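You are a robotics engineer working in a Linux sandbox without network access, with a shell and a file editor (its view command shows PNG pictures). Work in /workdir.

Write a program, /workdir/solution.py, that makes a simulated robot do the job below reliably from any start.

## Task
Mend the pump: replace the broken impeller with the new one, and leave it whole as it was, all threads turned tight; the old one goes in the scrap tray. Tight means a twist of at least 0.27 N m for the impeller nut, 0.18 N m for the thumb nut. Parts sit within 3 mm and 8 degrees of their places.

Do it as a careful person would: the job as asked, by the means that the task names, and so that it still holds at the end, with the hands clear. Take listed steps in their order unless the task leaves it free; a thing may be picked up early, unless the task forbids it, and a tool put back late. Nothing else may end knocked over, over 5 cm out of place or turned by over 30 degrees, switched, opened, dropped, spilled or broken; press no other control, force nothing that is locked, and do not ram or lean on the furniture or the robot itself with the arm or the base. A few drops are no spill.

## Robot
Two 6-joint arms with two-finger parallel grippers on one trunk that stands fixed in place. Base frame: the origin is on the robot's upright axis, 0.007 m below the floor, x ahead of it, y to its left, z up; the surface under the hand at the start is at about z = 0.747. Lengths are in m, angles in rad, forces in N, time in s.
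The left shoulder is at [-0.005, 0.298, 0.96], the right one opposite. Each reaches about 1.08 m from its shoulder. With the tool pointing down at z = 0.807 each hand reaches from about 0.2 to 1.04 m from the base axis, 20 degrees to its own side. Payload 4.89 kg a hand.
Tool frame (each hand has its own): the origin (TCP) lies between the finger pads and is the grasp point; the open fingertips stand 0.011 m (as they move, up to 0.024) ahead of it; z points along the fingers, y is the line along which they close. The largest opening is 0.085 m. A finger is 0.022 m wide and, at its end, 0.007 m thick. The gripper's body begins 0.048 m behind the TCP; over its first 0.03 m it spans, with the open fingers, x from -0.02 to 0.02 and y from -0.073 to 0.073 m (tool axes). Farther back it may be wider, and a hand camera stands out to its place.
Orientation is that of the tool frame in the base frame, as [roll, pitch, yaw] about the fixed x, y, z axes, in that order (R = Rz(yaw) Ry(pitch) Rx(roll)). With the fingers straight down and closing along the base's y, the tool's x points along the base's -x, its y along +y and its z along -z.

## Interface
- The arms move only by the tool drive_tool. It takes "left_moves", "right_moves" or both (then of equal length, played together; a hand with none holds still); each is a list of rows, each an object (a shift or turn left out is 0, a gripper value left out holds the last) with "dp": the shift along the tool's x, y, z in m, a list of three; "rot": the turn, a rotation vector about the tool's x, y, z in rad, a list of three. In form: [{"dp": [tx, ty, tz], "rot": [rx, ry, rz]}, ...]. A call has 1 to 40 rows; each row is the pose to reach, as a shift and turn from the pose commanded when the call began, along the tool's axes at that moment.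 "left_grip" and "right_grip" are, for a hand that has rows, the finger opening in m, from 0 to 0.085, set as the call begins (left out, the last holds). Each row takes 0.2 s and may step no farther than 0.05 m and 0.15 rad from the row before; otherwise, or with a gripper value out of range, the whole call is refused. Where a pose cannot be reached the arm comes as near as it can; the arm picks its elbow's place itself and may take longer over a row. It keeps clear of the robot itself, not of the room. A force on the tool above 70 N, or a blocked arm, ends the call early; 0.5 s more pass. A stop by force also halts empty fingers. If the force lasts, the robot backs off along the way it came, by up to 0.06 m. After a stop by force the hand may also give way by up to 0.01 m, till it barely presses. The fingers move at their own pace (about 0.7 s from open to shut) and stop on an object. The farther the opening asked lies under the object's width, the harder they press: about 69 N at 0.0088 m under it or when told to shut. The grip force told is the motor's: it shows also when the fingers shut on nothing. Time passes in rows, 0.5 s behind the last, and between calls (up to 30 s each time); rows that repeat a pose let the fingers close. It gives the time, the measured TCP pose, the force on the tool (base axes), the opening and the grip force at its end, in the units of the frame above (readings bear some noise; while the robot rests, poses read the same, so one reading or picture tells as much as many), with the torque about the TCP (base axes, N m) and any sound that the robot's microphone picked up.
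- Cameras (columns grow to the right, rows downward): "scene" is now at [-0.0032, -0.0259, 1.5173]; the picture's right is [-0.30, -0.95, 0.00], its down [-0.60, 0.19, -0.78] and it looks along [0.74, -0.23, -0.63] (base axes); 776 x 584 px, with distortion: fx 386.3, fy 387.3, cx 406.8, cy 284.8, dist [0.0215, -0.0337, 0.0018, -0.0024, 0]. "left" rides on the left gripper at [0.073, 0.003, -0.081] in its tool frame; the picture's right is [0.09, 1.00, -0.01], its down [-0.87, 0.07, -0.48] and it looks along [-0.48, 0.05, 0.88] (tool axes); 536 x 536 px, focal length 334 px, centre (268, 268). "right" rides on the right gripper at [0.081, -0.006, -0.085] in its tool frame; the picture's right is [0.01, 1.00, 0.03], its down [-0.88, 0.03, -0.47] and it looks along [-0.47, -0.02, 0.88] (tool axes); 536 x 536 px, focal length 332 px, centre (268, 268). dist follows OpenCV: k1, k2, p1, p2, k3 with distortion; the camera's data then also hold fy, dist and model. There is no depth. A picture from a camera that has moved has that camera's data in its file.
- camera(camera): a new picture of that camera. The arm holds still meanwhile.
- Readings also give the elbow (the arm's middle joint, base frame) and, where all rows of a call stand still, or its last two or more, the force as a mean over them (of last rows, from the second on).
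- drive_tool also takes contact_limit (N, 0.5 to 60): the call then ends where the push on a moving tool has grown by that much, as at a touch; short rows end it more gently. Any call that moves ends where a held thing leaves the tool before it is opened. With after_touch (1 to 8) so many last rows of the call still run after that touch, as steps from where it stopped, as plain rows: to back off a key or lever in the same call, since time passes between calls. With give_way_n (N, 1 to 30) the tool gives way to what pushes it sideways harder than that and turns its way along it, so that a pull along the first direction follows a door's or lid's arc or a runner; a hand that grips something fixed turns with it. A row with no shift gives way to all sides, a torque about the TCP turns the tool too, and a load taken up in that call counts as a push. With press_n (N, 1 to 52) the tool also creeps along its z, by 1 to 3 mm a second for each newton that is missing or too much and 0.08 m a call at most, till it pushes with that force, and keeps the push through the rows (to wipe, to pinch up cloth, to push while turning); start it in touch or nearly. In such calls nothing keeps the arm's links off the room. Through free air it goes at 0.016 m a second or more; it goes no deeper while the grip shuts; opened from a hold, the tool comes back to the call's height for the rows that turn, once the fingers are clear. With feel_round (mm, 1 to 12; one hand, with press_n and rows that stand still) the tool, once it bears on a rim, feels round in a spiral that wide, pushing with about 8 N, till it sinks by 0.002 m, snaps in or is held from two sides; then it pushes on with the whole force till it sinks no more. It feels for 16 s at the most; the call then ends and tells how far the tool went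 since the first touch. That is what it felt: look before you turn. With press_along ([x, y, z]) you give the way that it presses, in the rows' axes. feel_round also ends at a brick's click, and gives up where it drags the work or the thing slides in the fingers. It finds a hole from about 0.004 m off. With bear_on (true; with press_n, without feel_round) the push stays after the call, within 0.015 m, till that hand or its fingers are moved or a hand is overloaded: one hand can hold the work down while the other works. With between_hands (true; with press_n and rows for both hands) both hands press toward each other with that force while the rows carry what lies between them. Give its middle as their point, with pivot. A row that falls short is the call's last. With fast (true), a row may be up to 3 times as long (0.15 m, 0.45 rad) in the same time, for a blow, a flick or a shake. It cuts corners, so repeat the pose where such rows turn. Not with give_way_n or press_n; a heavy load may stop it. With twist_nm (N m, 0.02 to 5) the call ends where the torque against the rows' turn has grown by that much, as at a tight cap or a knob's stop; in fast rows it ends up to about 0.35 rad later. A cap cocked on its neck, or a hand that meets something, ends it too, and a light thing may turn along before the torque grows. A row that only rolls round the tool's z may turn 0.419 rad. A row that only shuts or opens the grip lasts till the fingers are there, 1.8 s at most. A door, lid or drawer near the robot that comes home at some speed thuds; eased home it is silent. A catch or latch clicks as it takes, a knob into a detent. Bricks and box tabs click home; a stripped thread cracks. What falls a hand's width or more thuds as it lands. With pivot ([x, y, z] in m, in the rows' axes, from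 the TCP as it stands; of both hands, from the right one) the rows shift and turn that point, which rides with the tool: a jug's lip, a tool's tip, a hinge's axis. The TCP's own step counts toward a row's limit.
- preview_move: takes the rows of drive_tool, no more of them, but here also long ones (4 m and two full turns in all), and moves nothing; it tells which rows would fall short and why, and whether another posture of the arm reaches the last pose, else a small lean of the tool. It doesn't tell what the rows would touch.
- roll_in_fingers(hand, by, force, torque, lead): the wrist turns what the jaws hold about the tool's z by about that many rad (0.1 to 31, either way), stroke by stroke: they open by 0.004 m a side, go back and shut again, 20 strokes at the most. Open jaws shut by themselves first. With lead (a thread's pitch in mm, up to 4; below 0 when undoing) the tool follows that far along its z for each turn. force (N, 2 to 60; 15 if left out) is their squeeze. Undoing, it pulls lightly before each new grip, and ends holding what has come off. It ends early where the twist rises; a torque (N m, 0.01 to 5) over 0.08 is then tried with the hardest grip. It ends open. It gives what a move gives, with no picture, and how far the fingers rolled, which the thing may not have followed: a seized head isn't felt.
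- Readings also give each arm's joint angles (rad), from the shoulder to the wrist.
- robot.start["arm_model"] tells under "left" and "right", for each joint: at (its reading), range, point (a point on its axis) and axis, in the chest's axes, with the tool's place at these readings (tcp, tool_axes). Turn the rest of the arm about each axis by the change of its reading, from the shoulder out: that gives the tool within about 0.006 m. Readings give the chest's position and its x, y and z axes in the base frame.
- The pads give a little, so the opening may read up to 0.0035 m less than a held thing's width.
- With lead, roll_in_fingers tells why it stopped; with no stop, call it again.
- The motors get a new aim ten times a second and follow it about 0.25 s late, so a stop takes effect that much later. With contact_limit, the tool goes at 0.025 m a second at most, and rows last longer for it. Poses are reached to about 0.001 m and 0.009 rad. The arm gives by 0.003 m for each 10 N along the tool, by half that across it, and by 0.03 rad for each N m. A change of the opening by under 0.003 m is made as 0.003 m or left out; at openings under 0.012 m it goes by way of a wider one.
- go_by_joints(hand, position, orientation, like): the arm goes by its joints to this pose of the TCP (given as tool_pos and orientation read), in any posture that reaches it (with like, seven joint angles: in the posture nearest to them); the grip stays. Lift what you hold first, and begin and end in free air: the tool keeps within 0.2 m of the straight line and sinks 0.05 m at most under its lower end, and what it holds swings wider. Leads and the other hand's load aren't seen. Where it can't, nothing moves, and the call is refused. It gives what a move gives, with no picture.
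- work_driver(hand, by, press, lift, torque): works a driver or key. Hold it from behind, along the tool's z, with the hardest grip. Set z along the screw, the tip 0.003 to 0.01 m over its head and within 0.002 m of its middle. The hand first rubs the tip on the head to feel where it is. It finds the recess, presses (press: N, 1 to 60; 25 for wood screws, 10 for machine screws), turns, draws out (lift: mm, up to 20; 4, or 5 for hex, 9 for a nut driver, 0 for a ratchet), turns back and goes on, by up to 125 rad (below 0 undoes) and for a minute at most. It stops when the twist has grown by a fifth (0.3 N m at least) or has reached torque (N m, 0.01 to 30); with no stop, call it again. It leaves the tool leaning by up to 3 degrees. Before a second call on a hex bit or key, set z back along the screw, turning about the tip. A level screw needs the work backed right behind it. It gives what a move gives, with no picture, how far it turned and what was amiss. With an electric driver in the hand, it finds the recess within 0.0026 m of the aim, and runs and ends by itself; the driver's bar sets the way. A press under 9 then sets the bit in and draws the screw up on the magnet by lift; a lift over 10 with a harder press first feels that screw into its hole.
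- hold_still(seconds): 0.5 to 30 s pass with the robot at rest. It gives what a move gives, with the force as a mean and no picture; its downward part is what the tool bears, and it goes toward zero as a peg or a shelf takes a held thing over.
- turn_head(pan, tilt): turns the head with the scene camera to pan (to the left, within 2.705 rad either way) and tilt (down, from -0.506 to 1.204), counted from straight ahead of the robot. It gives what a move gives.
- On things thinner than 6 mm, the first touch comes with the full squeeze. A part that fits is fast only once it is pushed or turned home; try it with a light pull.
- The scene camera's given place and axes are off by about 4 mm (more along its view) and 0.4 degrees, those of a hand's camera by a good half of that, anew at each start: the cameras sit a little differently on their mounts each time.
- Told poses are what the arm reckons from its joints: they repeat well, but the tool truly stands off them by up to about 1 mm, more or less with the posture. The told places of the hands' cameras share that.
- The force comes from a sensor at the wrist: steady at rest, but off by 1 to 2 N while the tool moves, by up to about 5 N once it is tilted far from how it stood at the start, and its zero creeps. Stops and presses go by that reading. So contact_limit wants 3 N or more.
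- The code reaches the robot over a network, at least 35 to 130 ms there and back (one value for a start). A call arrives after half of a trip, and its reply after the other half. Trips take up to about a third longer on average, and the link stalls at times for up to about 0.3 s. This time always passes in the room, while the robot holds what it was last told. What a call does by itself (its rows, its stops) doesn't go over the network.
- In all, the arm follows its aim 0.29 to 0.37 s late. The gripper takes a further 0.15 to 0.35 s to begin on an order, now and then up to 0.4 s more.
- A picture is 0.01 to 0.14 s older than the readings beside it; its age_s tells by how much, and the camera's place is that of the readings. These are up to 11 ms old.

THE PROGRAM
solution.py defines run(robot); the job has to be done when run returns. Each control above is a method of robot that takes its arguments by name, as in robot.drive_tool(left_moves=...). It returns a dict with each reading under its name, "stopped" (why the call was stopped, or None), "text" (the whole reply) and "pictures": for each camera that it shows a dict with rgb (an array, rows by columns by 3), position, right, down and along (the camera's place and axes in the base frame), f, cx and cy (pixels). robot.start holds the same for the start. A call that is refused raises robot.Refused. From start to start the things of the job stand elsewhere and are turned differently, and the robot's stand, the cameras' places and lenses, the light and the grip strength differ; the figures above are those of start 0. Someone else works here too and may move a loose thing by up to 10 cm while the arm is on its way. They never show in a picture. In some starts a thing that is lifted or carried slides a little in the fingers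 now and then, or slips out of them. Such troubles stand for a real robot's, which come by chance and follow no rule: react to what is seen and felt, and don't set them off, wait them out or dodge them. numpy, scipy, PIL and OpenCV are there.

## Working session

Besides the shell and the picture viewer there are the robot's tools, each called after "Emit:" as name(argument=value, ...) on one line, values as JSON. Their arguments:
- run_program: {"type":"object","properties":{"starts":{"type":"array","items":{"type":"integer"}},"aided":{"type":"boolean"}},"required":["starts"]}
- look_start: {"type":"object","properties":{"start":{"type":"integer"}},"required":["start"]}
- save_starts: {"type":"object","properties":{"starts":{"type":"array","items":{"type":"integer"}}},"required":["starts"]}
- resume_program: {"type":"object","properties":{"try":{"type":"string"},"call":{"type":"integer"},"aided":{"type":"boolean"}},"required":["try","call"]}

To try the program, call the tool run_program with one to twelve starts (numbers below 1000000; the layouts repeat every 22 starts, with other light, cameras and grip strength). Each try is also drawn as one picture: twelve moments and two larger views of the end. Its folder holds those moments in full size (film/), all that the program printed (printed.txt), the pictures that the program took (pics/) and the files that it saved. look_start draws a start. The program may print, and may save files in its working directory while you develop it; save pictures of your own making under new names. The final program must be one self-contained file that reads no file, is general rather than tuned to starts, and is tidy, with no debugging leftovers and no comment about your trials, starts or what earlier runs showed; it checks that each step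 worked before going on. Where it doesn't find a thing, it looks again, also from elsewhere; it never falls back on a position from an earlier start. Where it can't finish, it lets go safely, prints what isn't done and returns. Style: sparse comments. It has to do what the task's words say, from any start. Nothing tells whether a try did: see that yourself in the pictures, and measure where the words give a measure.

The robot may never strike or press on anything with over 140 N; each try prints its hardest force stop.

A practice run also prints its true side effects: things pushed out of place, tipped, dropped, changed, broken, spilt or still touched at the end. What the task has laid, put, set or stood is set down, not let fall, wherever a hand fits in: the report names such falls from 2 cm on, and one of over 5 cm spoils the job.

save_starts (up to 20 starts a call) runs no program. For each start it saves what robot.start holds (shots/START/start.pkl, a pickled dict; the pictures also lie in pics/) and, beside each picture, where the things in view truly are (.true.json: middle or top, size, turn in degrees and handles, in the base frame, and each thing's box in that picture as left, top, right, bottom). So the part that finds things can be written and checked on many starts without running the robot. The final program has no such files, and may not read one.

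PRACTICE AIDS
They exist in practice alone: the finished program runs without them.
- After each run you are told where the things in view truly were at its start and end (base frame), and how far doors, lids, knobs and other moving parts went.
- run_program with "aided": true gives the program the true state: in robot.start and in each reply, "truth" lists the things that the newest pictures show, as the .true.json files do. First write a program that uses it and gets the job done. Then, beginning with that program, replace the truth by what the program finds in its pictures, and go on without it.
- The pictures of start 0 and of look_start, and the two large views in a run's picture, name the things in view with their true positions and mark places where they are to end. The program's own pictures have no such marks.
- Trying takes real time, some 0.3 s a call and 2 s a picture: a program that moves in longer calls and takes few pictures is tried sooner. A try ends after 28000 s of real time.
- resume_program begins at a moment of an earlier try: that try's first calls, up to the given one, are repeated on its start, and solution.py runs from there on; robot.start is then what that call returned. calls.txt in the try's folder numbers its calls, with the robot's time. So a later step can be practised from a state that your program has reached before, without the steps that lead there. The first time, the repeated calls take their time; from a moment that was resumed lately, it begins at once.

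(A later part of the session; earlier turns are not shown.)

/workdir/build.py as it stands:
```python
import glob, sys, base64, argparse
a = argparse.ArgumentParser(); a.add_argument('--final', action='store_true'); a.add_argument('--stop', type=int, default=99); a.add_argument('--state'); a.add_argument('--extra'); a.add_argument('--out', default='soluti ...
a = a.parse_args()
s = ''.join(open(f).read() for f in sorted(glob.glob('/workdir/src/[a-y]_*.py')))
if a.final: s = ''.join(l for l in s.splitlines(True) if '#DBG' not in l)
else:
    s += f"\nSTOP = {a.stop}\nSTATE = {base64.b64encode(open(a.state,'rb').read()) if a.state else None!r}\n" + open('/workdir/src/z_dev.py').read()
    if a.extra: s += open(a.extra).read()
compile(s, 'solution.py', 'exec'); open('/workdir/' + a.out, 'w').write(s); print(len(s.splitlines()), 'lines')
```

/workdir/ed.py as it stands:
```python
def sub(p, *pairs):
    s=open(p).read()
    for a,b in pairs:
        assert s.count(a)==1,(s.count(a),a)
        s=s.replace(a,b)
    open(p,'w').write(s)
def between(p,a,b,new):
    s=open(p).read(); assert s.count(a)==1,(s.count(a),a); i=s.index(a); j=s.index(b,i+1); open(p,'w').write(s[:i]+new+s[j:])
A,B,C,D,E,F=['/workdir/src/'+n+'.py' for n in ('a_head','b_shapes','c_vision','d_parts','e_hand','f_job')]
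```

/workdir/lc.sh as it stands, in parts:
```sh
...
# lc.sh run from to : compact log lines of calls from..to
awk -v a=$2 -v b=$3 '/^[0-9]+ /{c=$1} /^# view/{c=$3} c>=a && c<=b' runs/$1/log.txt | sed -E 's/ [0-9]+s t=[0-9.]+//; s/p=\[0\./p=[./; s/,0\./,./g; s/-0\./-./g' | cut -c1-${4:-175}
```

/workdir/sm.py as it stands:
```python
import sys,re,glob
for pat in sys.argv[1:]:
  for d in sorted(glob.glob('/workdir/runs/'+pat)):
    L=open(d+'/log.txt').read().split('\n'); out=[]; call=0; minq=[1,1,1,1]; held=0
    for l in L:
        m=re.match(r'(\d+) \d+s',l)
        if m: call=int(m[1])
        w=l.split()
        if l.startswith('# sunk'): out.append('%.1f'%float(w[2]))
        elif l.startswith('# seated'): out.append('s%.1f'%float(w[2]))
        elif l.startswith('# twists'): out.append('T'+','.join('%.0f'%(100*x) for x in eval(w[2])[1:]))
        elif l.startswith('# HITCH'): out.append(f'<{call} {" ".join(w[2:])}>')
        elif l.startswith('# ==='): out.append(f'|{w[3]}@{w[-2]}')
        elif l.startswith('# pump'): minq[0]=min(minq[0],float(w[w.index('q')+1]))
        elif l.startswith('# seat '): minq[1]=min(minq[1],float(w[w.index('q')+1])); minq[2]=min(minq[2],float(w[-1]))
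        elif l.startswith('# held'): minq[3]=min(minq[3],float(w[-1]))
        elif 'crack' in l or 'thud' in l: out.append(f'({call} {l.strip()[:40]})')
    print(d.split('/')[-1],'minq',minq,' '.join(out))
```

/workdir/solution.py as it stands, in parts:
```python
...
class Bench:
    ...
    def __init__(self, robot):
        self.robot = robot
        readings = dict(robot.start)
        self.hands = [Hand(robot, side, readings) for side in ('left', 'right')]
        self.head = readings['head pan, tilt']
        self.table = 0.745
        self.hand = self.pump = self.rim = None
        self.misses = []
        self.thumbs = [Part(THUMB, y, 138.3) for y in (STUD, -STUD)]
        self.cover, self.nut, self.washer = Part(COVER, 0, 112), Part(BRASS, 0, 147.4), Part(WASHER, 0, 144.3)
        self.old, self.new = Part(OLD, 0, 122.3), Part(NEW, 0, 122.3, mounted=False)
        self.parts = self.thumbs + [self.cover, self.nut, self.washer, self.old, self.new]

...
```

Emit:
run_program(starts=[312,313,314,315,316,317,318,319,320,321,322,323])

```text
start 312: the program ran to its end; ended at 1256 s after 666 calls; force stops 0; side effects: none; picture: runs/038_start312/film.png
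truly, at the start (base frame, m): spare sump pump middle [0.72, -0.238, 0.812], turned -102.0 degrees; new impeller middle [0.71, -0.455, 0.749], turned 166.0 degrees; intake cover middle [0.711, -0.236, 0.867], turned -102.0 degrees; thumb nut middle [0.723, -0.18, 0.876], turned -169.0 degrees; thumb nut middle [0.699, -0.292, 0.875], turned -102.0 degrees; scrap top [0.825, -0.015, 0.742], turned -133.0 degrees; scrap tray middle [0.825, -0.015, 0.751], turned -133.0 degrees
truly, at the end (base frame, m): spare sump pump middle [0.72, -0.239, 0.812], turned -104.0 degrees; intake cover middle [0.711, -0.236, 0.867], turned -104.0 degrees; thumb nut middle [0.724, -0.181, 0.875], turned -11.0 degrees; thumb nut middle [0.697, -0.293, 0.875], turned 50.0 degrees; broken impeller middle [0.827, -0.013, 0.753], turned -63.0 degrees; scrap top [0.825, -0.015, 0.742], turned -133.0 degrees
The impeller nut is tight at 0.45 N m.
The thumb nut is tight at 0.31 N m.
The thumb nut is tight at 0.29 N m.
The pump is mended.

start 313: the program ran to its end; ended at 1233 s after 673 calls; force stops 0; side effects: none; picture: runs/038_start313/film.png
truly, at the start (base frame, m): spare sump pump middle [0.779, -0.019, 0.817], turned -88.0 degrees; new impeller middle [0.787, -0.249, 0.753], turned 6.0 degrees; intake cover middle [0.769, -0.019, 0.874], turned -88.0 degrees; thumb nut middle [0.767, 0.04, 0.882], turned 151.0 degrees; thumb nut middle [0.771, -0.078, 0.882], turned -88.0 degrees; scrap top [0.813, 0.284, 0.746], turned -106.0 degrees; scrap tray middle [0.813, 0.284, 0.755], turned -106.0 degrees
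truly, at the end (base frame, m): spare sump pump middle [0.779, -0.021, 0.817], turned -90.0 degrees; intake cover middle [0.77, -0.02, 0.874], turned -90.0 degrees; thumb nut middle [0.77, 0.038, 0.882], turned 101.0 degrees; thumb nut middle [0.77, -0.079, 0.882], turned -106.0 degrees; broken impeller middle [0.816, 0.285, 0.757], turned -51.0 degrees; scrap top [0.814, 0.284, 0.746], turned -106.0 degrees
The impeller nut is tight at 0.59 N m.
The thumb nut is tight at 0.43 N m.
The thumb nut is tight at 0.30 N m.
The pump is mended.

start 314: the program ran to its end; ended at 1316 s after 659 calls; force stops 0; side effects: none; picture: runs/038_start314/film.png
truly, at the start (base frame, m): spare sump pump middle [0.76, -0.121, 0.819], turned -100.0 degrees; new impeller middle [0.719, -0.348, 0.756], turned -6.0 degrees; intake cover middle [0.75, -0.12, 0.875], turned -100.0 degrees; impeller nut middle [0.75, -0.12, 0.888], turned -100.0 degrees; thumb nut middle [0.761, -0.063, 0.884], turned 95.0 degrees; thumb nut middle [0.74, -0.176, 0.884], turned 120.0 degrees; scrap top [0.844, 0.173, 0.75], turned -93.0 degrees; sump pump leaflet middle [0.911, -0.403, 0.877], turned -102.0 degrees
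truly, at the end (base frame, m): spare sump pump middle [0.759, -0.123, 0.819], turned -101.0 degrees; intake cover middle [0.75, -0.121, 0.875], turned -101.0 degrees; thumb nut middle [0.76, -0.064, 0.883], turned 76.0 degrees; thumb nut middle [0.739, -0.178, 0.883], turned 126.0 degrees; broken impeller middle [0.845, 0.17, 0.76], turned -57.0 degrees; scrap top [0.844, 0.173, 0.75], turned -93.0 degrees
The impeller nut is tight at 0.51 N m.
The thumb nut is tight at 0.34 N m.
The thumb nut is tight at 0.32 N m.
The pump is mended.

start 315: the program ran to its end; ended at 1342 s after 688 calls; force stops 0; side effects: none; picture: runs/038_start315/film.png
truly, at the start (base frame, m): spare sump pump middle [0.786, -0.183, 0.809], turned -100.0 degrees; new impeller middle [0.746, -0.41, 0.743], turned -6.0 degrees; intake cover middle [0.776, -0.182, 0.867], turned -100.0 degrees; impeller nut middle [0.776, -0.182, 0.881], turned -100.0 degrees; thumb nut middle [0.787, -0.122, 0.876], turned 133.0 degrees; thumb nut middle [0.766, -0.241, 0.877], turned 8.0 degrees; scrap top [0.863, 0.076, 0.737], turned -120.0 degrees; sump pump leaflet middle [0.957, -0.447, 0.862], turned -94.0 degrees
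truly, at the end (base frame, m): spare sump pump middle [0.787, -0.188, 0.809], turned -103.0 degrees; intake cover middle [0.777, -0.185, 0.867], turned -103.0 degrees; thumb nut middle [0.791, -0.127, 0.875], turned 50.0 degrees; thumb nut middle [0.764, -0.244, 0.875], turned -14.0 degrees; broken impeller middle [0.865, 0.074, 0.747], turned -52.0 degrees; scrap top [0.863, 0.076, 0.737], turned -120.0 degrees
The impeller nut is tight at 0.44 N m.
The thumb nut is tight at 0.32 N m.
The thumb nut is tight at 0.32 N m.
The pump is mended.

start 316: the program ran to its end; ended at 1243 s after 648 calls; force stops 0; side effects: none; picture: runs/038_start316/film.png
truly, at the start (base frame, m): spare sump pump middle [0.669, -0.182, 0.816], turned -103.0 degrees; new impeller middle [0.652, -0.403, 0.751], turned 59.0 degrees; intake cover middle [0.659, -0.18, 0.873], turned -103.0 degrees; impeller nut middle [0.659, -0.18, 0.888], turned -47.0 degrees; thumb nut middle [0.672, -0.122, 0.882], turned 141.0 degrees; thumb nut middle [0.647, -0.238, 0.882], turned -113.0 degrees; scrap top [0.801, 0.092, 0.745], turned -91.0 degrees; scrap tray middle [0.801, 0.092, 0.754], turned -91.0 degrees
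truly, at the end (base frame, m): spare sump pump middle [0.666, -0.181, 0.816], turned -102.0 degrees; intake cover middle [0.656, -0.179, 0.873], turned -102.0 degrees; thumb nut middle [0.669, -0.121, 0.881], turned -112.0 degrees; thumb nut middle [0.645, -0.237, 0.881], turned -47.0 degrees; broken impeller middle [0.801, 0.092, 0.755], turned -57.0 degrees; scrap top [0.801, 0.092, 0.745], turned -91.0 degrees
The impeller nut is tight at 0.46 N m.
The thumb nut is tight at 0.35 N m.
Hitch: the thumb nut has slid in the fingers.
The thumb nut is tight at 0.32 N m.
The pump is mended.

start 317: the program ran to its end; ended at 1219 s after 640 calls; force stops 0; side effects: none; picture: runs/038_start317/film.png
truly, at the start (base frame, m): spare sump pump middle [0.773, -0.12, 0.808], turned -97.0 degrees; new impeller middle [0.746, -0.349, 0.744], turned -7.0 degrees; intake cover middle [0.764, -0.119, 0.865], turned -97.0 degrees; thumb nut middle [0.771, -0.061, 0.873], turned 82.0 degrees; thumb nut middle [0.757, -0.177, 0.873], turned -97.0 degrees; scrap top [0.876, 0.178, 0.738], turned -69.0 degrees
truly, at the end (base frame, m): spare sump pump middle [0.771, -0.12, 0.808], turned -96.0 degrees; intake cover middle [0.762, -0.119, 0.864], turned -96.0 degrees; thumb nut middle [0.768, -0.061, 0.873], turned -171.0 degrees; thumb nut middle [0.756, -0.178, 0.873], turned -2.0 degrees; broken impeller middle [0.877, 0.177, 0.748], turned -52.0 degrees; scrap top [0.876, 0.178, 0.738], turned -69.0 degrees
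The impeller nut is tight at 0.40 N m.
The thumb nut is tight at 0.32 N m.
The thumb nut is tight at 0.29 N m.
The pump is mended.

start 318: the program ran to its end; ended at 1509 s after 803 calls; force stops 0; side effects: none; picture: runs/038_start318/film.png
truly, at the start (base frame, m): spare sump pump middle [0.845, 0.003, 0.822], turned -100.0 degrees; new impeller middle [0.823, -0.315, 0.754], turned 0.0 degrees; intake cover middle [0.835, 0.005, 0.882], turned -100.0 degrees; thumb nut middle [0.846, 0.066, 0.891], turned -100.0 degrees; thumb nut middle [0.824, -0.057, 0.892], turned -75.0 degrees; scrap top [0.805, 0.2, 0.747], turned -81.0 degrees
truly, at the end (base frame, m): spare sump pump middle [0.846, 0.005, 0.822], turned -98.0 degrees; intake cover middle [0.837, 0.006, 0.882], turned -97.0 degrees; impeller nut middle [0.836, 0.006, 0.896], turned 54.0 degrees; thumb nut middle [0.844, 0.068, 0.891], turned -151.0 degrees; thumb nut middle [0.828, -0.056, 0.891], turned -102.0 degrees; broken impeller middle [0.807, 0.199, 0.758], turned -22.0 degrees; scrap top [0.805, 0.2, 0.747], turned -81.0 degrees
Hitch: the impeller nut slipped out of the fingers.
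Hitch: the fingers missed the washer.
The impeller nut is tight at 0.47 N m.
The thumb nut is tight at 0.31 N m.
The thumb nut is tight at 0.33 N m.
The pump is mended.

start 319: the program ran to its end; ended at 1128 s after 590 calls; force stops 0; side effects: none; picture: runs/038_start319/film.png
truly, at the start (base frame, m): spare sump pump middle [0.658, -0.206, 0.818], turned -102.0 degrees; new impeller middle [0.615, -0.441, 0.75], turned -18.0 degrees; intake cover middle [0.649, -0.204, 0.877], turned -102.0 degrees; impeller nut middle [0.649, -0.204, 0.893], turned 135.0 degrees; thumb nut middle [0.661, -0.143, 0.885], turned -102.0 degrees; thumb nut middle [0.636, -0.265, 0.886], turned 8.0 degrees; scrap top [0.765, 0.02, 0.742], turned -72.0 degrees; scrap tray middle [0.765, 0.02, 0.751], turned -72.0 degrees; sump pump leaflet middle [0.842, -0.519, 0.87], turned -111.0 degrees
truly, at the end (base frame, m): spare sump pump middle [0.656, -0.209, 0.818], turned -105.0 degrees; new impeller middle [0.646, -0.206, 0.871], turned -119.0 degrees; intake cover middle [0.647, -0.206, 0.877], turned -105.0 degrees; impeller nut middle [0.646, -0.206, 0.891], turned -101.0 degrees; thumb nut middle [0.662, -0.146, 0.885], turned -54.0 degrees; thumb nut middle [0.63, -0.266, 0.885], turned 74.0 degrees; broken impeller middle [0.766, 0.02, 0.753], turned -52.0 degrees; scrap top [0.765, 0.02, 0.742], turned -72.0 degrees
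The impeller nut is tight at 0.46 N m.
The thumb nut is tight at 0.32 N m.
The thumb nut is tight at 0.30 N m.
The pump is mended.

start 320: the program ran to its end; ended at 1185 s after 622 calls; force stops 0; side effects: none; picture: runs/038_start320/film.png
truly, at the start (base frame, m): spare sump pump middle [0.721, 0.025, 0.814], turned -91.0 degrees; new impeller middle [0.716, -0.205, 0.747], turned 3.0 degrees; intake cover middle [0.711, 0.025, 0.873], turned -91.0 degrees; impeller nut middle [0.711, 0.025, 0.888], turned -27.0 degrees; thumb nut middle [0.712, 0.086, 0.881], turned -10.0 degrees; thumb nut middle [0.71, -0.037, 0.881], turned -91.0 degrees; scrap top [0.766, 0.324, 0.74], turned -108.0 degrees; sump pump leaflet middle [0.873, -0.313, 0.86], turned -90.0 degrees
truly, at the end (base frame, m): spare sump pump middle [0.722, 0.028, 0.814], turned -92.0 degrees; intake cover middle [0.712, 0.028, 0.873], turned -92.0 degrees; impeller nut middle [0.712, 0.028, 0.887], turned 109.0 degrees; thumb nut middle [0.715, 0.09, 0.881], turned -72.0 degrees; thumb nut middle [0.709, -0.033, 0.881], turned -133.0 degrees; broken impeller middle [0.768, 0.324, 0.751], turned -13.0 degrees; scrap top [0.766, 0.324, 0.74], turned -108.0 degrees
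The impeller nut is tight at 0.50 N m.
The thumb nut is tight at 0.31 N m.
The thumb nut is tight at 0.35 N m.
The pump is mended.

start 321: the program ran to its end; ended at 1373 s after 731 calls; force stops 0; side effects: none; picture: runs/038_start321/film.png
truly, at the start (base frame, m): spare sump pump middle [0.868, -0.057, 0.826], turned -91.0 degrees; new impeller middle [0.907, -0.295, 0.758], turned -84.0 degrees; intake cover middle [0.858, -0.057, 0.886], turned -91.0 degrees; thumb nut middle [0.859, 0.005, 0.895], turned 50.0 degrees; thumb nut middle [0.856, -0.119, 0.894], turned -91.0 degrees; scrap top [0.911, 0.256, 0.75], turned -96.0 degrees
truly, at the end (base frame, m): spare sump pump middle [0.869, -0.057, 0.826], turned -90.0 degrees; intake cover middle [0.859, -0.057, 0.886], turned -90.0 degrees; thumb nut middle [0.859, 0.005, 0.894], turned -142.0 degrees; thumb nut middle [0.858, -0.12, 0.894], turned 73.0 degrees; broken impeller middle [0.912, 0.255, 0.762], turned -49.0 degrees; scrap top [0.911, 0.256, 0.75], turned -96.0 degrees
Hitch: the cover slipped out of the fingers.
The impeller nut is tight at 0.52 N m.
The thumb nut is tight at 0.31 N m.
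The thumb nut is tight at 0.35 N m.
The pump is mended.

start 322: the program ran to its end; ended at 1219 s after 659 calls; force stops 0; side effects: none; picture: runs/038_start322/film.png
truly, at the start (base frame, m): spare sump pump middle [0.704, -0.061, 0.813], turned -88.0 degrees; new impeller middle [0.74, -0.251, 0.747], turned -82.0 degrees; intake cover middle [0.694, -0.061, 0.87], turned -88.0 degrees; impeller nut middle [0.694, -0.061, 0.884], turned -88.0 degrees; thumb nut middle [0.692, -0.001, 0.879], turned -4.0 degrees; thumb nut middle [0.696, -0.121, 0.88], turned -132.0 degrees; scrap top [0.759, 0.218, 0.74], turned -118.0 degrees; scrap tray middle [0.759, 0.218, 0.749], turned -118.0 degrees; sump pump leaflet middle [0.893, -0.341, 0.863], turned -88.0 degrees
truly, at the end (base frame, m): spare sump pump middle [0.702, -0.062, 0.813], turned -89.0 degrees; intake cover middle [0.692, -0.062, 0.87], turned -88.0 degrees; thumb nut middle [0.691, -0.002, 0.879], turned 141.0 degrees; thumb nut middle [0.694, -0.122, 0.879], turned -3.0 degrees; broken impeller middle [0.761, 0.218, 0.751], turned -55.0 degrees; scrap top [0.759, 0.218, 0.74], turned -118.0 degrees
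The impeller nut is tight at 0.50 N m.
Hitch: the thumb nut slipped out of the fingers.
The thumb nut is tight at 0.30 N m.
The thumb nut is tight at 0.41 N m.
The pump is mended.

start 323: the program ran to its end; ended at 1152 s after 647 calls; force stops 0; side effects: none; picture: runs/038_start323/film.png
truly, at the start (base frame, m): spare sump pump middle [0.742, 0.161, 0.809], turned -81.0 degrees; new impeller middle [0.783, -0.073, 0.746], turned 12.0 degrees; intake cover middle [0.733, 0.159, 0.864], turned -81.0 degrees; impeller nut middle [0.733, 0.159, 0.879], turned 64.0 degrees; thumb nut middle [0.724, 0.216, 0.872], turned -81.0 degrees; thumb nut middle [0.742, 0.103, 0.872], turned -81.0 degrees; scrap top [0.761, 0.44, 0.74], turned -74.0 degrees; scrap tray middle [0.761, 0.44, 0.749], turned -74.0 degrees
truly, at the end (base frame, m): spare sump pump middle [0.742, 0.161, 0.809], turned -82.0 degrees; intake cover middle [0.733, 0.16, 0.864], turned -81.0 degrees; impeller nut middle [0.733, 0.16, 0.877], turned 65.0 degrees; thumb nut middle [0.725, 0.216, 0.872], turned 50.0 degrees; thumb nut middle [0.741, 0.103, 0.872], turned 80.0 degrees; broken impeller middle [0.762, 0.443, 0.75], turned -13.0 degrees; scrap top [0.761, 0.44, 0.74], turned -74.0 degrees
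The impeller nut is tight at 0.46 N m.
The thumb nut is tight at 0.31 N m.
The thumb nut is tight at 0.33 N m.
The pump is mended.
```

```bash
cd /workdir; python3 sm.py '038_*' | sed -E 's/\|[0-9]+@[0-9]+ ?/|/g' | cut -c1-420; grep -l -i crack runs/*/log.txt; python3 dr.py '038_start318' x | cut -c1-900;  python3 dr.py '038_start32[12]' x | cut -c1-900
```

```text
038_start312 minq [0.689, 0.704, 0.516, 0.713] |||||||10.5 s-0.0 |11.3 s0.2 |3.6 T21,18,13,37,27,39,45,35,41,44,53 |11.3 s0.3 |3.6 T20,20,21,28,29,31,32 |0.4 3.7 T17,19,16,19,14,29,30 ||
038_start313 minq [0.677, 0.749, 0.477, 0.75] |||||||11.1 s-0.1 |2.3 11.0 s0.1 |3.8 T26,42,31,59,65 |10.9 s0.1 |4.6 T17,21,19,25,23,36,28,43,43 |0.9 0.5 0.8 -0.2 4.5 T9,20,13,27,30,33 ||
038_start314 minq [0.697, 0.708, 0.436, 0.544] |||||||11.3 s-0.1 |10.9 s-0.4 |4.7 T25,34,33,42,39,51,59 |11.2 s1.6 |2.9 T14,16,19,22,23,18,36,34 |2.8 T12,16,16,26,20,32,36 ||
038_start315 minq [0.68, 0.746, 0.569, 0.679] |||||||5.0 2.2 10.8 s0.3 |10.3 s0.3 |4.4 T18,27,35,35,37,26,19,44,46 |11.1 s0.2 |0.6 3.4 T15,15,18,22,25,29,28,32,37 |3.2 T11,14,14,22,19,22,21,32,34 ||
038_start316 minq [0.668, 0.338, -0.683, 0.695] |||||||10.8 s-0.4 |10.7 s-0.2 |5.2 T29,39,37,50,46 |10.7 s0.0 |4.9 T22,23,27,37,35 |<555 the thumb nut has slid in the fingers> 5.2 T24,20,34,32 ||
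038_start317 minq [0.748, 0.749, 0.622, 0.689] |||||||10.4 s0.1 |11.3 s-0.2 |2.7 T14,15,22,24,25,34,40,48,36,39,34,32,29,24,19,16 |10.7 s-0.3 |3.9 T19,27,34,32 |3.6 T12,13,5,-2,12,16,18,21,23,29,31 ||
038_start318 minq [0.716, 0.46, 0.525, 0.684] ||||(269 > heard: thud) <269 the impeller nut slipped out of the fingers> |||11.8 s0.0 |<440 the fingers missed the washer> 11.2 s0.1 |3.9 T16,21,27,34,39,42,47,61 |10.7 s0.5 |2.7 T18,29,31,32 |0.4 2.4 T18,23,23,27,36,33 ||
038_start319 minq [0.759, 0.757, 0.515, 0.752] |||||||11.6 s0.1 |10.8 s-0.1 |4.8 T20,29,33,42,46,56 |10.7 s0.7 |4.5 T15,15,18,21,23,26,24,32,41 |0.7 4.6 T17,23,30,38 ||
038_start320 minq [0.672, 0.592, 0.458, 0.62] |||||||10.9 s0.2 |10.9 s0.3 |4.9 T38,41,50,50 |10.6 s0.4 |0.1 4.3 T17,21,26,25,31,34 |0.8 4.1 T16,19,23,23,23,17,10,-0,-7,27,33,28,35,44 ||
038_start321 minq [0.663, 0.0, 0.348, 0.703] |||(195 > heard: thud) <195 the cover slipped out of the fingers> ||||11.1 s-0.2 |10.8 s-0.1 |4.4 T32,36,24,52,57 |10.7 s-0.1 |1.2 3.5 T19,18,24,25,21,25,24,31,34 |1.0 3.3 T16,18,14,22,20,36,42 ||
038_start322 minq [0.738, 0.396, -0.793, 0.791] |||||||10.9 s0.2 |10.8 s0.3 |4.5 T15,32,36,44,37,50,60 |10.3 s0.5 |(492 > heard: thud) <492 the thumb nut slipped out of the fingers> 0.8 -0.1 4.6 T15,13,14,19,19,25,26,30,33 |4.2 T15,16,19,11,18,14,24,22,41,41 ||
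038_start323 minq [0.657, 0.727, 0.543, 0.684] |||||||10.9 s0.3 |10.7 s0.3 |4.4 T18,14,28,31,27,33,41,38,37,28,22,10,33,46,49 |10.6 s0.2 |0.2 0.6 0.1 -0.7 4.4 T12,14,16,17,21,21,22,31,32 |4.2 T13,18,21,19,22,24,24,38,33 ||
== 038_start318
 thud269 <269 the impeller nut slipped out of the fingers> 280[179,91,141] 285[178,89,133] way(2.1,-0.7,0.50,-1.00) 308[0,100,110] 313[3,92,93] 366[0,93,223] 371[0,90,206] way(0.0,0.0,0.00,0.00) 395[0,88,197] 437[0,94,95] <440 the fingers missed the washer> 447[0,94,69] 453[0,91,88] way(2.5,-0.5,0.00,0.00) 470[0,91,88] 507[0,95,100] 588[0,75,344] 619[0,87,89] 698[0,85,85]
== 038_start321
 thud195 <195 the cover slipped out of the fingers> 205[0,87,464] 209[0,76,350] 316[0,93,220] 347[0,89,206] 352[45,10,0] 358[45,0,0] 366[0,87,196] 371[0,81,166] 406[0,92,90] 443[0,99,109] 519[0,76,352] 546[0,86,87] 632[0,90,95]
== 038_start322
 262[0,93,218] 287[0,97,241] 292[0,86,184] 298[0,78,154] 337[0,98,101] 373[0,98,106] 447[0,81,421] 480[0,97,109] thud492 <492 the thumb nut slipped out of the fingers> 502[0,100,111] 507[0,95,104] 587[0,95,104]
```

```bash
cd /workdir && n=$(grep -n "^# twists" runs/038_start317/log.txt | head -1 | cut -d: -f1); sed -n "$((n-22)),$((n+14))p" runs/038_start317/log.txt | sed -E 's/ [0-9]+s t=[0-9.]+//; s/p=\[0\./p=[./; s/,0\./,./g; s/-0\./-./g' | cut -c1-150; grep "^# pump" runs/038_start317/log.txt | cut -c1-45 | tr '\n' ';'
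```

```text
429 regrip.roll_to.work r p=[.7635,-.1184,.8993] e=[-1,2,-1] z=[-4,6] roll=-2.90 F=[-.1,.4,.1] Tz=0.02 g=0.0323 gf=0.1
430 regrip.grip.work r p=[.7636,-.1189,.8994] e=[1,-4,0] z=[-4,4] roll=-2.90 F=[0.2,-.2,.1] Tz=-.01 g=0.0228 gf=18.9
# left 0.805
431 tighten.stroke.work r p=[.7638,-.119,.8986] e=[3,-5,0] z=[0,0] roll=0.67 F=[0.2,.4,-.2] Tz=-.1 g=0.022 gf=16.8
      > stopped in row 21 (right hand): the torque grew by the amount asked; the commanded pose is now the measured one
432 nip_up.grip.work r p=[.7638,-.119,.8986] e=[3,-5,0] z=[0,0] roll=0.66 F=[-.2,.4,.3] Tz=-.04 g=0.0216 gf=31.2
433 tighten.nip_up.work r p=[.7638,-.119,.8986] e=[3,-5,0] z=[0,0] roll=0.72 F=[-.3,.6,.1] Tz=0.16 g=0.0216 gf=30.7
434 tighten.nip_up.work r p=[.7637,-.1189,.8986] e=[2,-4,0] z=[0,0] roll=0.78 F=[-.1,.0,.3] Tz=0.17 g=0.0216 gf=31.2
435 tighten.nip_up.work r p=[.7637,-.1189,.8986] e=[2,-4,0] z=[0,0] roll=0.84 F=[-.3,-.1,.2] Tz=0.24 g=0.022 gf=30.9
436 tighten.nip_up.work r p=[.7636,-.1189,.8986] e=[1,-4,0] z=[0,0] roll=0.90 F=[-.8,.2,.7] Tz=0.26 g=0.022 gf=30.9
437 tighten.nip_up.work r p=[.7636,-.1189,.8986] e=[1,-4,0] z=[-1,-1] roll=0.95 F=[0.3,.3,.2] Tz=0.27 g=0.022 gf=31.0
438 tighten.nip_up.work r p=[.7635,-.1189,.8986] e=[0,-4,0] z=[-1,-1] roll=1.02 F=[-.6,.2,.3] Tz=0.36 g=0.022 gf=31.8
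439 tighten.nip_up.work r p=[.7634,-.1189,.8986] e=[-1,-4,0] z=[-1,-1] roll=1.07 F=[-.5,-.1,.5] Tz=0.42 g=0.022 gf=31.1
440 tighten.nip_up.work r p=[.7634,-.1189,.8986] e=[-1,-4,0] z=[-1,-1] roll=1.13 F=[-.2,.3,.7] Tz=0.5 g=0.0224 gf=31.8
441 tighten.nip_up.work r p=[.7633,-.1189,.8985] e=[-2,-4,-1] z=[-1,-1] roll=1.19 F=[-.2,.2,.3] Tz=0.38 g=0.0224 gf=31.5
442 tighten.nip_up.work r p=[.763,-.1188,.8986] e=[-5,-3,0] z=[0,-3] roll=1.25 F=[-.1,.3,.3] Tz=0.41 g=0.0228 gf=31.6
443 tighten.nip_up.work r p=[.7631,-.1189,.8986] e=[-4,-4,0] z=[-4,-2] roll=1.31 F=[-2.9,.4,.5] Tz=0.36 g=0.0232 gf=31.9
444 tighten.nip_up.work r p=[.7631,-.1191,.8986] e=[-4,-6,0] z=[-5,-2] roll=1.37 F=[-.8,.2,.3] Tz=0.34 g=0.0232 gf=32.0
445 tighten.nip_up.work r p=[.7631,-.1191,.8985] e=[-4,-6,-1] z=[-5,-2] roll=1.44 F=[-.8,.1,.2] Tz=0.31 g=0.0237 gf=32.4
446 tighten.nip_up.work r p=[.763,-.1187,.8985] e=[-5,-2,-1] z=[-6,-2] roll=1.50 F=[-3.4,.6,.5] Tz=0.26 g=0.0237 gf=31.9
447 tighten.nip_up.work r p=[.763,-.1195,.8984] e=[-5,-10,-2] z=[-1,-2] roll=1.56 F=[-2.3,-2.1,.7] Tz=0.21 g=0.0237 gf=31.7
448 tighten.nip_up.work r p=[.7628,-.119,.8985] e=[-7,-5,-1] z=[-3,-3] roll=1.62 F=[-1.8,-1.3,.1] Tz=0.18 g=0.0237 gf=32.2
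# twists [0.000,.136,.146,.216,.236,.246,.336,.396,.476,.356,.386,.336,.316,.286,.236,.186,.156] 0.024
449 release.grip.work r p=[.7639,-.1191,.8986] e=[4,-6,0] z=[-3,-3] roll=1.63 F=[-.5,.5,.1] Tz=0.02 g=0.0351 gf=0.0
450 tighten.withdraw.go r p=[.7639,-.1191,.9291] e=[4,-6,5] z=[-3,-3] roll=1.63 F=[-.3,.4,-.1] Tz=0.01 g=0.0351 gf=0.1
451 release.grip.work l p=[.7709,-.0399,.8429] e=[0,-4,0] z=[-85,-902] roll=1.45 F=[3.1,1.3,2.2] Tz=-.45 g=0.0405 gf=0.0
452 __exit__.steadied.go l p=[.7801,.0597,.9026] e=[-4,-2,-4] z=[-84,-902] roll=1.77 F=[3.1,1.0,1.7] Tz=-.47 g=0.0405 gf=0.1
453 travel.park.go l p=[.7796,.0598,.9698] e=[-7,0,-3] z=[-83,-901] roll=1.77 F=[3.1,.8,1.6] Tz=-.47 g=0.0405 gf=0.2
454 travel.park.go l p=[.4487,.5996,1.05] e=[-12,-4,-1] z=[2,-4] roll=0.75 F=[-.1,-.1,-.3] Tz=0.02 g=0.0405 gf=0.1
455 inspect_pump.travel.go r p=[.7632,-.1186,.9386] e=[0,-2,-4] z=[2,3] roll=-.25 F=[-.1,.4,-.1] Tz=0.03 g=0.0456 gf=0.0
# view 456 right
457 inspect_pump.roll_to.work r p=[.7633,-.1189,.9386] e=[1,-4,-2] z=[2,-1] roll=2.91 F=[-.5,.3,.2] Tz=0.05 g=0.0456 gf=0.0
# view 458 right
# pump [762.5,-118.7,732.9] -5.64 moved [-.711,-.284,.000] q 0.906
# seat impeller nut rise 0.000 q 0.983 col 1.000 0.783
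# === DONE 10 fit the impeller nut call 458 1473s
459 look_at.travel.go r p=[.5362,-.2862,.9266] e=[5,-4,-2] z=[0,-2] roll=-.00 F=[0.2,.8,.2] Tz=0.0 g=0.0724 gf=0.0
# pump [763.4,-119.1,732.9] -6.80 moved [-0.1;# pump [763.7,-118.2,732.9] -6.64 moved [0.32;# pump [763.7,-118.8,732.9] -5.90 moved [-0.0;# pump [763.4,-118.7,732.9] -5.76 moved [-0.2;# pump [763.2,-118.3,732.9] -5.43 moved [-0.2;# pump [763.2,-118.4,732.9] -5.56 moved [0.01;# pump [763.5,-118.5,732.9] -5.48 moved [0.26;# pump [763.2,-118.5,732.9] -5.59 moved [-0.2;# pump [763.2,-118.5,732.9] -5.57 moved [-0.0;# pump [763.0,-118.4,732.9] -5.46 moved [-0.1;# pump [763.2,-118.4,732.9] -5.52 moved [0.23;# pump [762.5,-118.7,732.9] -5.64 moved [-0.7;# pump [762.7,-118.8,732.9] -5.93 moved [0.17;# pump [762.5,-118.4,732.9] -5.87 moved [-0.1;# pump [762.6,-118.8,732.9] -5.87 moved [0.00;# pump [762.1,-118.9,732.9] -5.73 moved [-0.4;# pump [762.0,-118.4,732.9] -5.85 moved [-0.1;# pump [761.7,-118.3,732.9] -6.02 moved [-0.2;
```

```bash
cd /workdir && python3 build.py --final && python3 chk.py solution.py | grep -v 'unused local'; python3 chk.py solution.py | grep 'unused local' | head; grep -nE '#|"""' solution.py | cut -c1-135; grep -nE "open\(|pickle|truth|note\(|keep\(|trace\(|print\(" solution.py
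```

```text
1576 lines
unused globals {'run', 'side'}
unused methods/attrs set()
unknown self attrs {'blob', 'depth', '_replace', 'colour', 'shape', 'pitch', 'name', 'scale'}
unused local light __init__
unused local shape fit_jointly
unused local pose residuals
unused local turn outlet
unused local pose fit_pump
unused local turn fit_pump
unused local without loose
unused local part taken
1:"""Replace the impeller of a sump pump: strip it, swap the impeller, rebuild it and tighten it."""
16:    """A step cannot be finished."""
33:    """The tool pointing down with its camera at the back, the fingertips swung forward by lean."""
96:    """Upright cylinders (y, radius, foot, top), circular edges (y, radius, height) and straight edges, in mm."""
113:        """Upright cylinders (x, y, radius, foot, top) round the shape in a pose."""
121:        """The point under the shape's middle at the height where it rests."""
166:    """A picture with its camera; a hand's picture also knows where the fingers are."""
232:        """The visible edge points of a shape, in its own frame, with their normals in the picture."""
246:        """How far along each normal the picture's edge lies, and how clear it is."""
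260:        """Brightness, redness, yellowness and roughness at these places, against the table's."""
299:    """The share of a shape's visible outline that the picture bears out."""
310:    """Fit a pose to the picture's edges; each row of free is a shift and turn that may change."""
322:    """The support for a pose under each of many shifts, from about so many points of the outline."""
331:    """The level shift and turn of a pose that puts most of the outline on edges."""
340:    """Find an upright shape near a pose; with yaws, its turn too."""
347:    """Fit one pose to several pictures; model(x) gives the pose and further residuals."""
368:    """The turn of these poses round their own axes that fits the ears of the pump or its cover best."""
382:    """Fits of a shape that may have tipped any way from an upright pose, near a point."""
404:    """colour: ranges of brightness, redness, yellowness and roughness; grip: the width of what the fingers take;
405:    depth: how far the fingertips go below the top."""
413:        """Where a tool that is turned like this takes the part, and the part's width there."""
452:    """A picture laid onto a level plane, with its colours taken against the bare table nearby."""
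465:        """Likely places of a kind of thing, as (score, place), the best first."""
476:    """How well the part's widest face shows its colour."""
484:    """Poses of whatever shows as two red nuts with a dark cover between them, the likeliest first."""
494:    """The turn of these poses of the pump that fits its ears and its blue outlet best."""
512:    """The corners of the scrap tray, if enough of it shows."""
527:    """The error of a hand camera's mounting and the pose of a shape of known size, from pictures all round it."""
554:    """One arm. Rows count from the commanded pose, which is kept here as aim."""
583:        """The torque about the upright, less what the sensor reads with empty fingers."""
591:        """The middles of the three wrist joints for a pose of the tool, from the tool inward."""
600:        """How far a pose lies beyond the arm's easy reach."""
604:        """Balls (x, y, z, radius) round the gripper, its camera and the wrist."""
618:        """A cost for stretching or folding up, and for pointing at the shoulder or outward under the forearm."""
664:        """In free air the measured pose shows where the commanded one has drifted to."""
669:        """Move through free air; true if a touch ended it. A touch right at the outset has to be felt twice."""
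699:        """Shift and roll round the tool's axis (clockwise from above), also under load."""
720:        """Go down gently; true if something was met."""
737:# Upright cylinders (x, y, radius, height in the pump's frame) round its body, ears, outlet, cord and plug.
743:    """How far each place lies beside each upright cylinder (x, y, radius, ...)."""
756:    """What is known of the table and the things on it, and the ways to look at them."""
786:        """Upright cylinders (x, y, radius, foot, top) round the known things."""
796:        """How far a hand keeps from the table and these things; with a gap, its pads count too."""
807:        """How often a grip like this one has failed."""
812:        """A cost for want of reach or room, for failed grips, and for leaning over the far side of the table."""
818:        """The turn of the tool, as upright as may be, with reach and room at these places."""
851:        """Two pictures of a point, a hand's width apart."""
864:        """Pictures from the head: as it is, then with the arms out of the way and the head turned."""
874:        """A bare place on the table near the pump, for a hand to put a part and a taker to fetch it."""
898:        """How far above its seat a part shows on the pump, or None if it is not there."""
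916:        """Hover over a point of the pump and fix its pose from two opposite sides; ends at the given roll."""
955:        """Where the middle of a part that fell on the pump may be, by its outline and then by its colour."""
968:        """Whether a point lies within the motor or some other part."""
974:        """The best sighting of a loose part, or None."""
1027:        """Find a loose part and end with a hand hovering near it; gives that hand."""
1066:        """The height of the surface at a point, felt with the fingertips."""
1079:        """The other hand, and the pose in which it holds the pump by the ear on its side."""
1139:        """Lift the closed pump by its neck just clear of the table, and shift and turn it; gives the move made."""
1175:        """Close in on a part along the tool's axis and shut the fingers on it."""
1201:        """Where the held part shows in the tool frame, if it shows clearly."""
1209:        """Pick a part off the table; a first grip across the last one centres it."""
1239:        """The cost and the turn of the tool for taking a part as it lies, and the lean that then rights it best."""
1265:        """Put a part on a free place, turned as far toward upright as the hand can."""
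1276:        """Slide a flat part into the open under the leaning fingertips or, if it stayed, nipped by their corners."""
1305:        """Bring a loose part within a hand's reach; true if it stands upright in the open, as all but scrap has to."""
1317:        """Pull lightly on what the fingers hold; true if it stays."""
1327:        """The tool's height when it grips a part on its seat."""
1348:        """Meanwhile the other hand holds the pump by the ear on its side."""
1364:        """Unscrew the gripped nut; gives its pose once it is free."""
1400:        """Lift a part off the pump; false if it is no longer on it."""
1458:        """Slide the held part onto its shaft or studs, or start it on its thread."""
1498:        """Turn a seated nut on in small steps; gives the twist that it bore."""
1546:        """Set down whatever is held and lift the fingers clear."""
1264:    def move_into_open(self, hand, part, taker):
1313:            self.move_into_open(hand, part, taker)
1517:                    print(f'The {part.kind.name} is tight at {twist:.2f} N m.')
1556:                print(f'While letting go: {trouble}.')
1564:                print(f'Hitch: {trouble}.')
1576:    print('Not done: ' + '; '.join(step[0] for step in steps) + '.' if steps else 'The pump is mended.')
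```

```bash
cd /workdir && python3 - <<'E'
from ed import *
sub(F,("        self.table = 0.745\n","        self.table = 0.745  # roughly, until the fingertips have felt it\n"))
E
python3 build.py --final && rm -rf src_039 && cp -r src src_039 && cp solution.py final_039.py && python3 -c "import solution; print('ok')"
```

```text
1576 lines
ok
```

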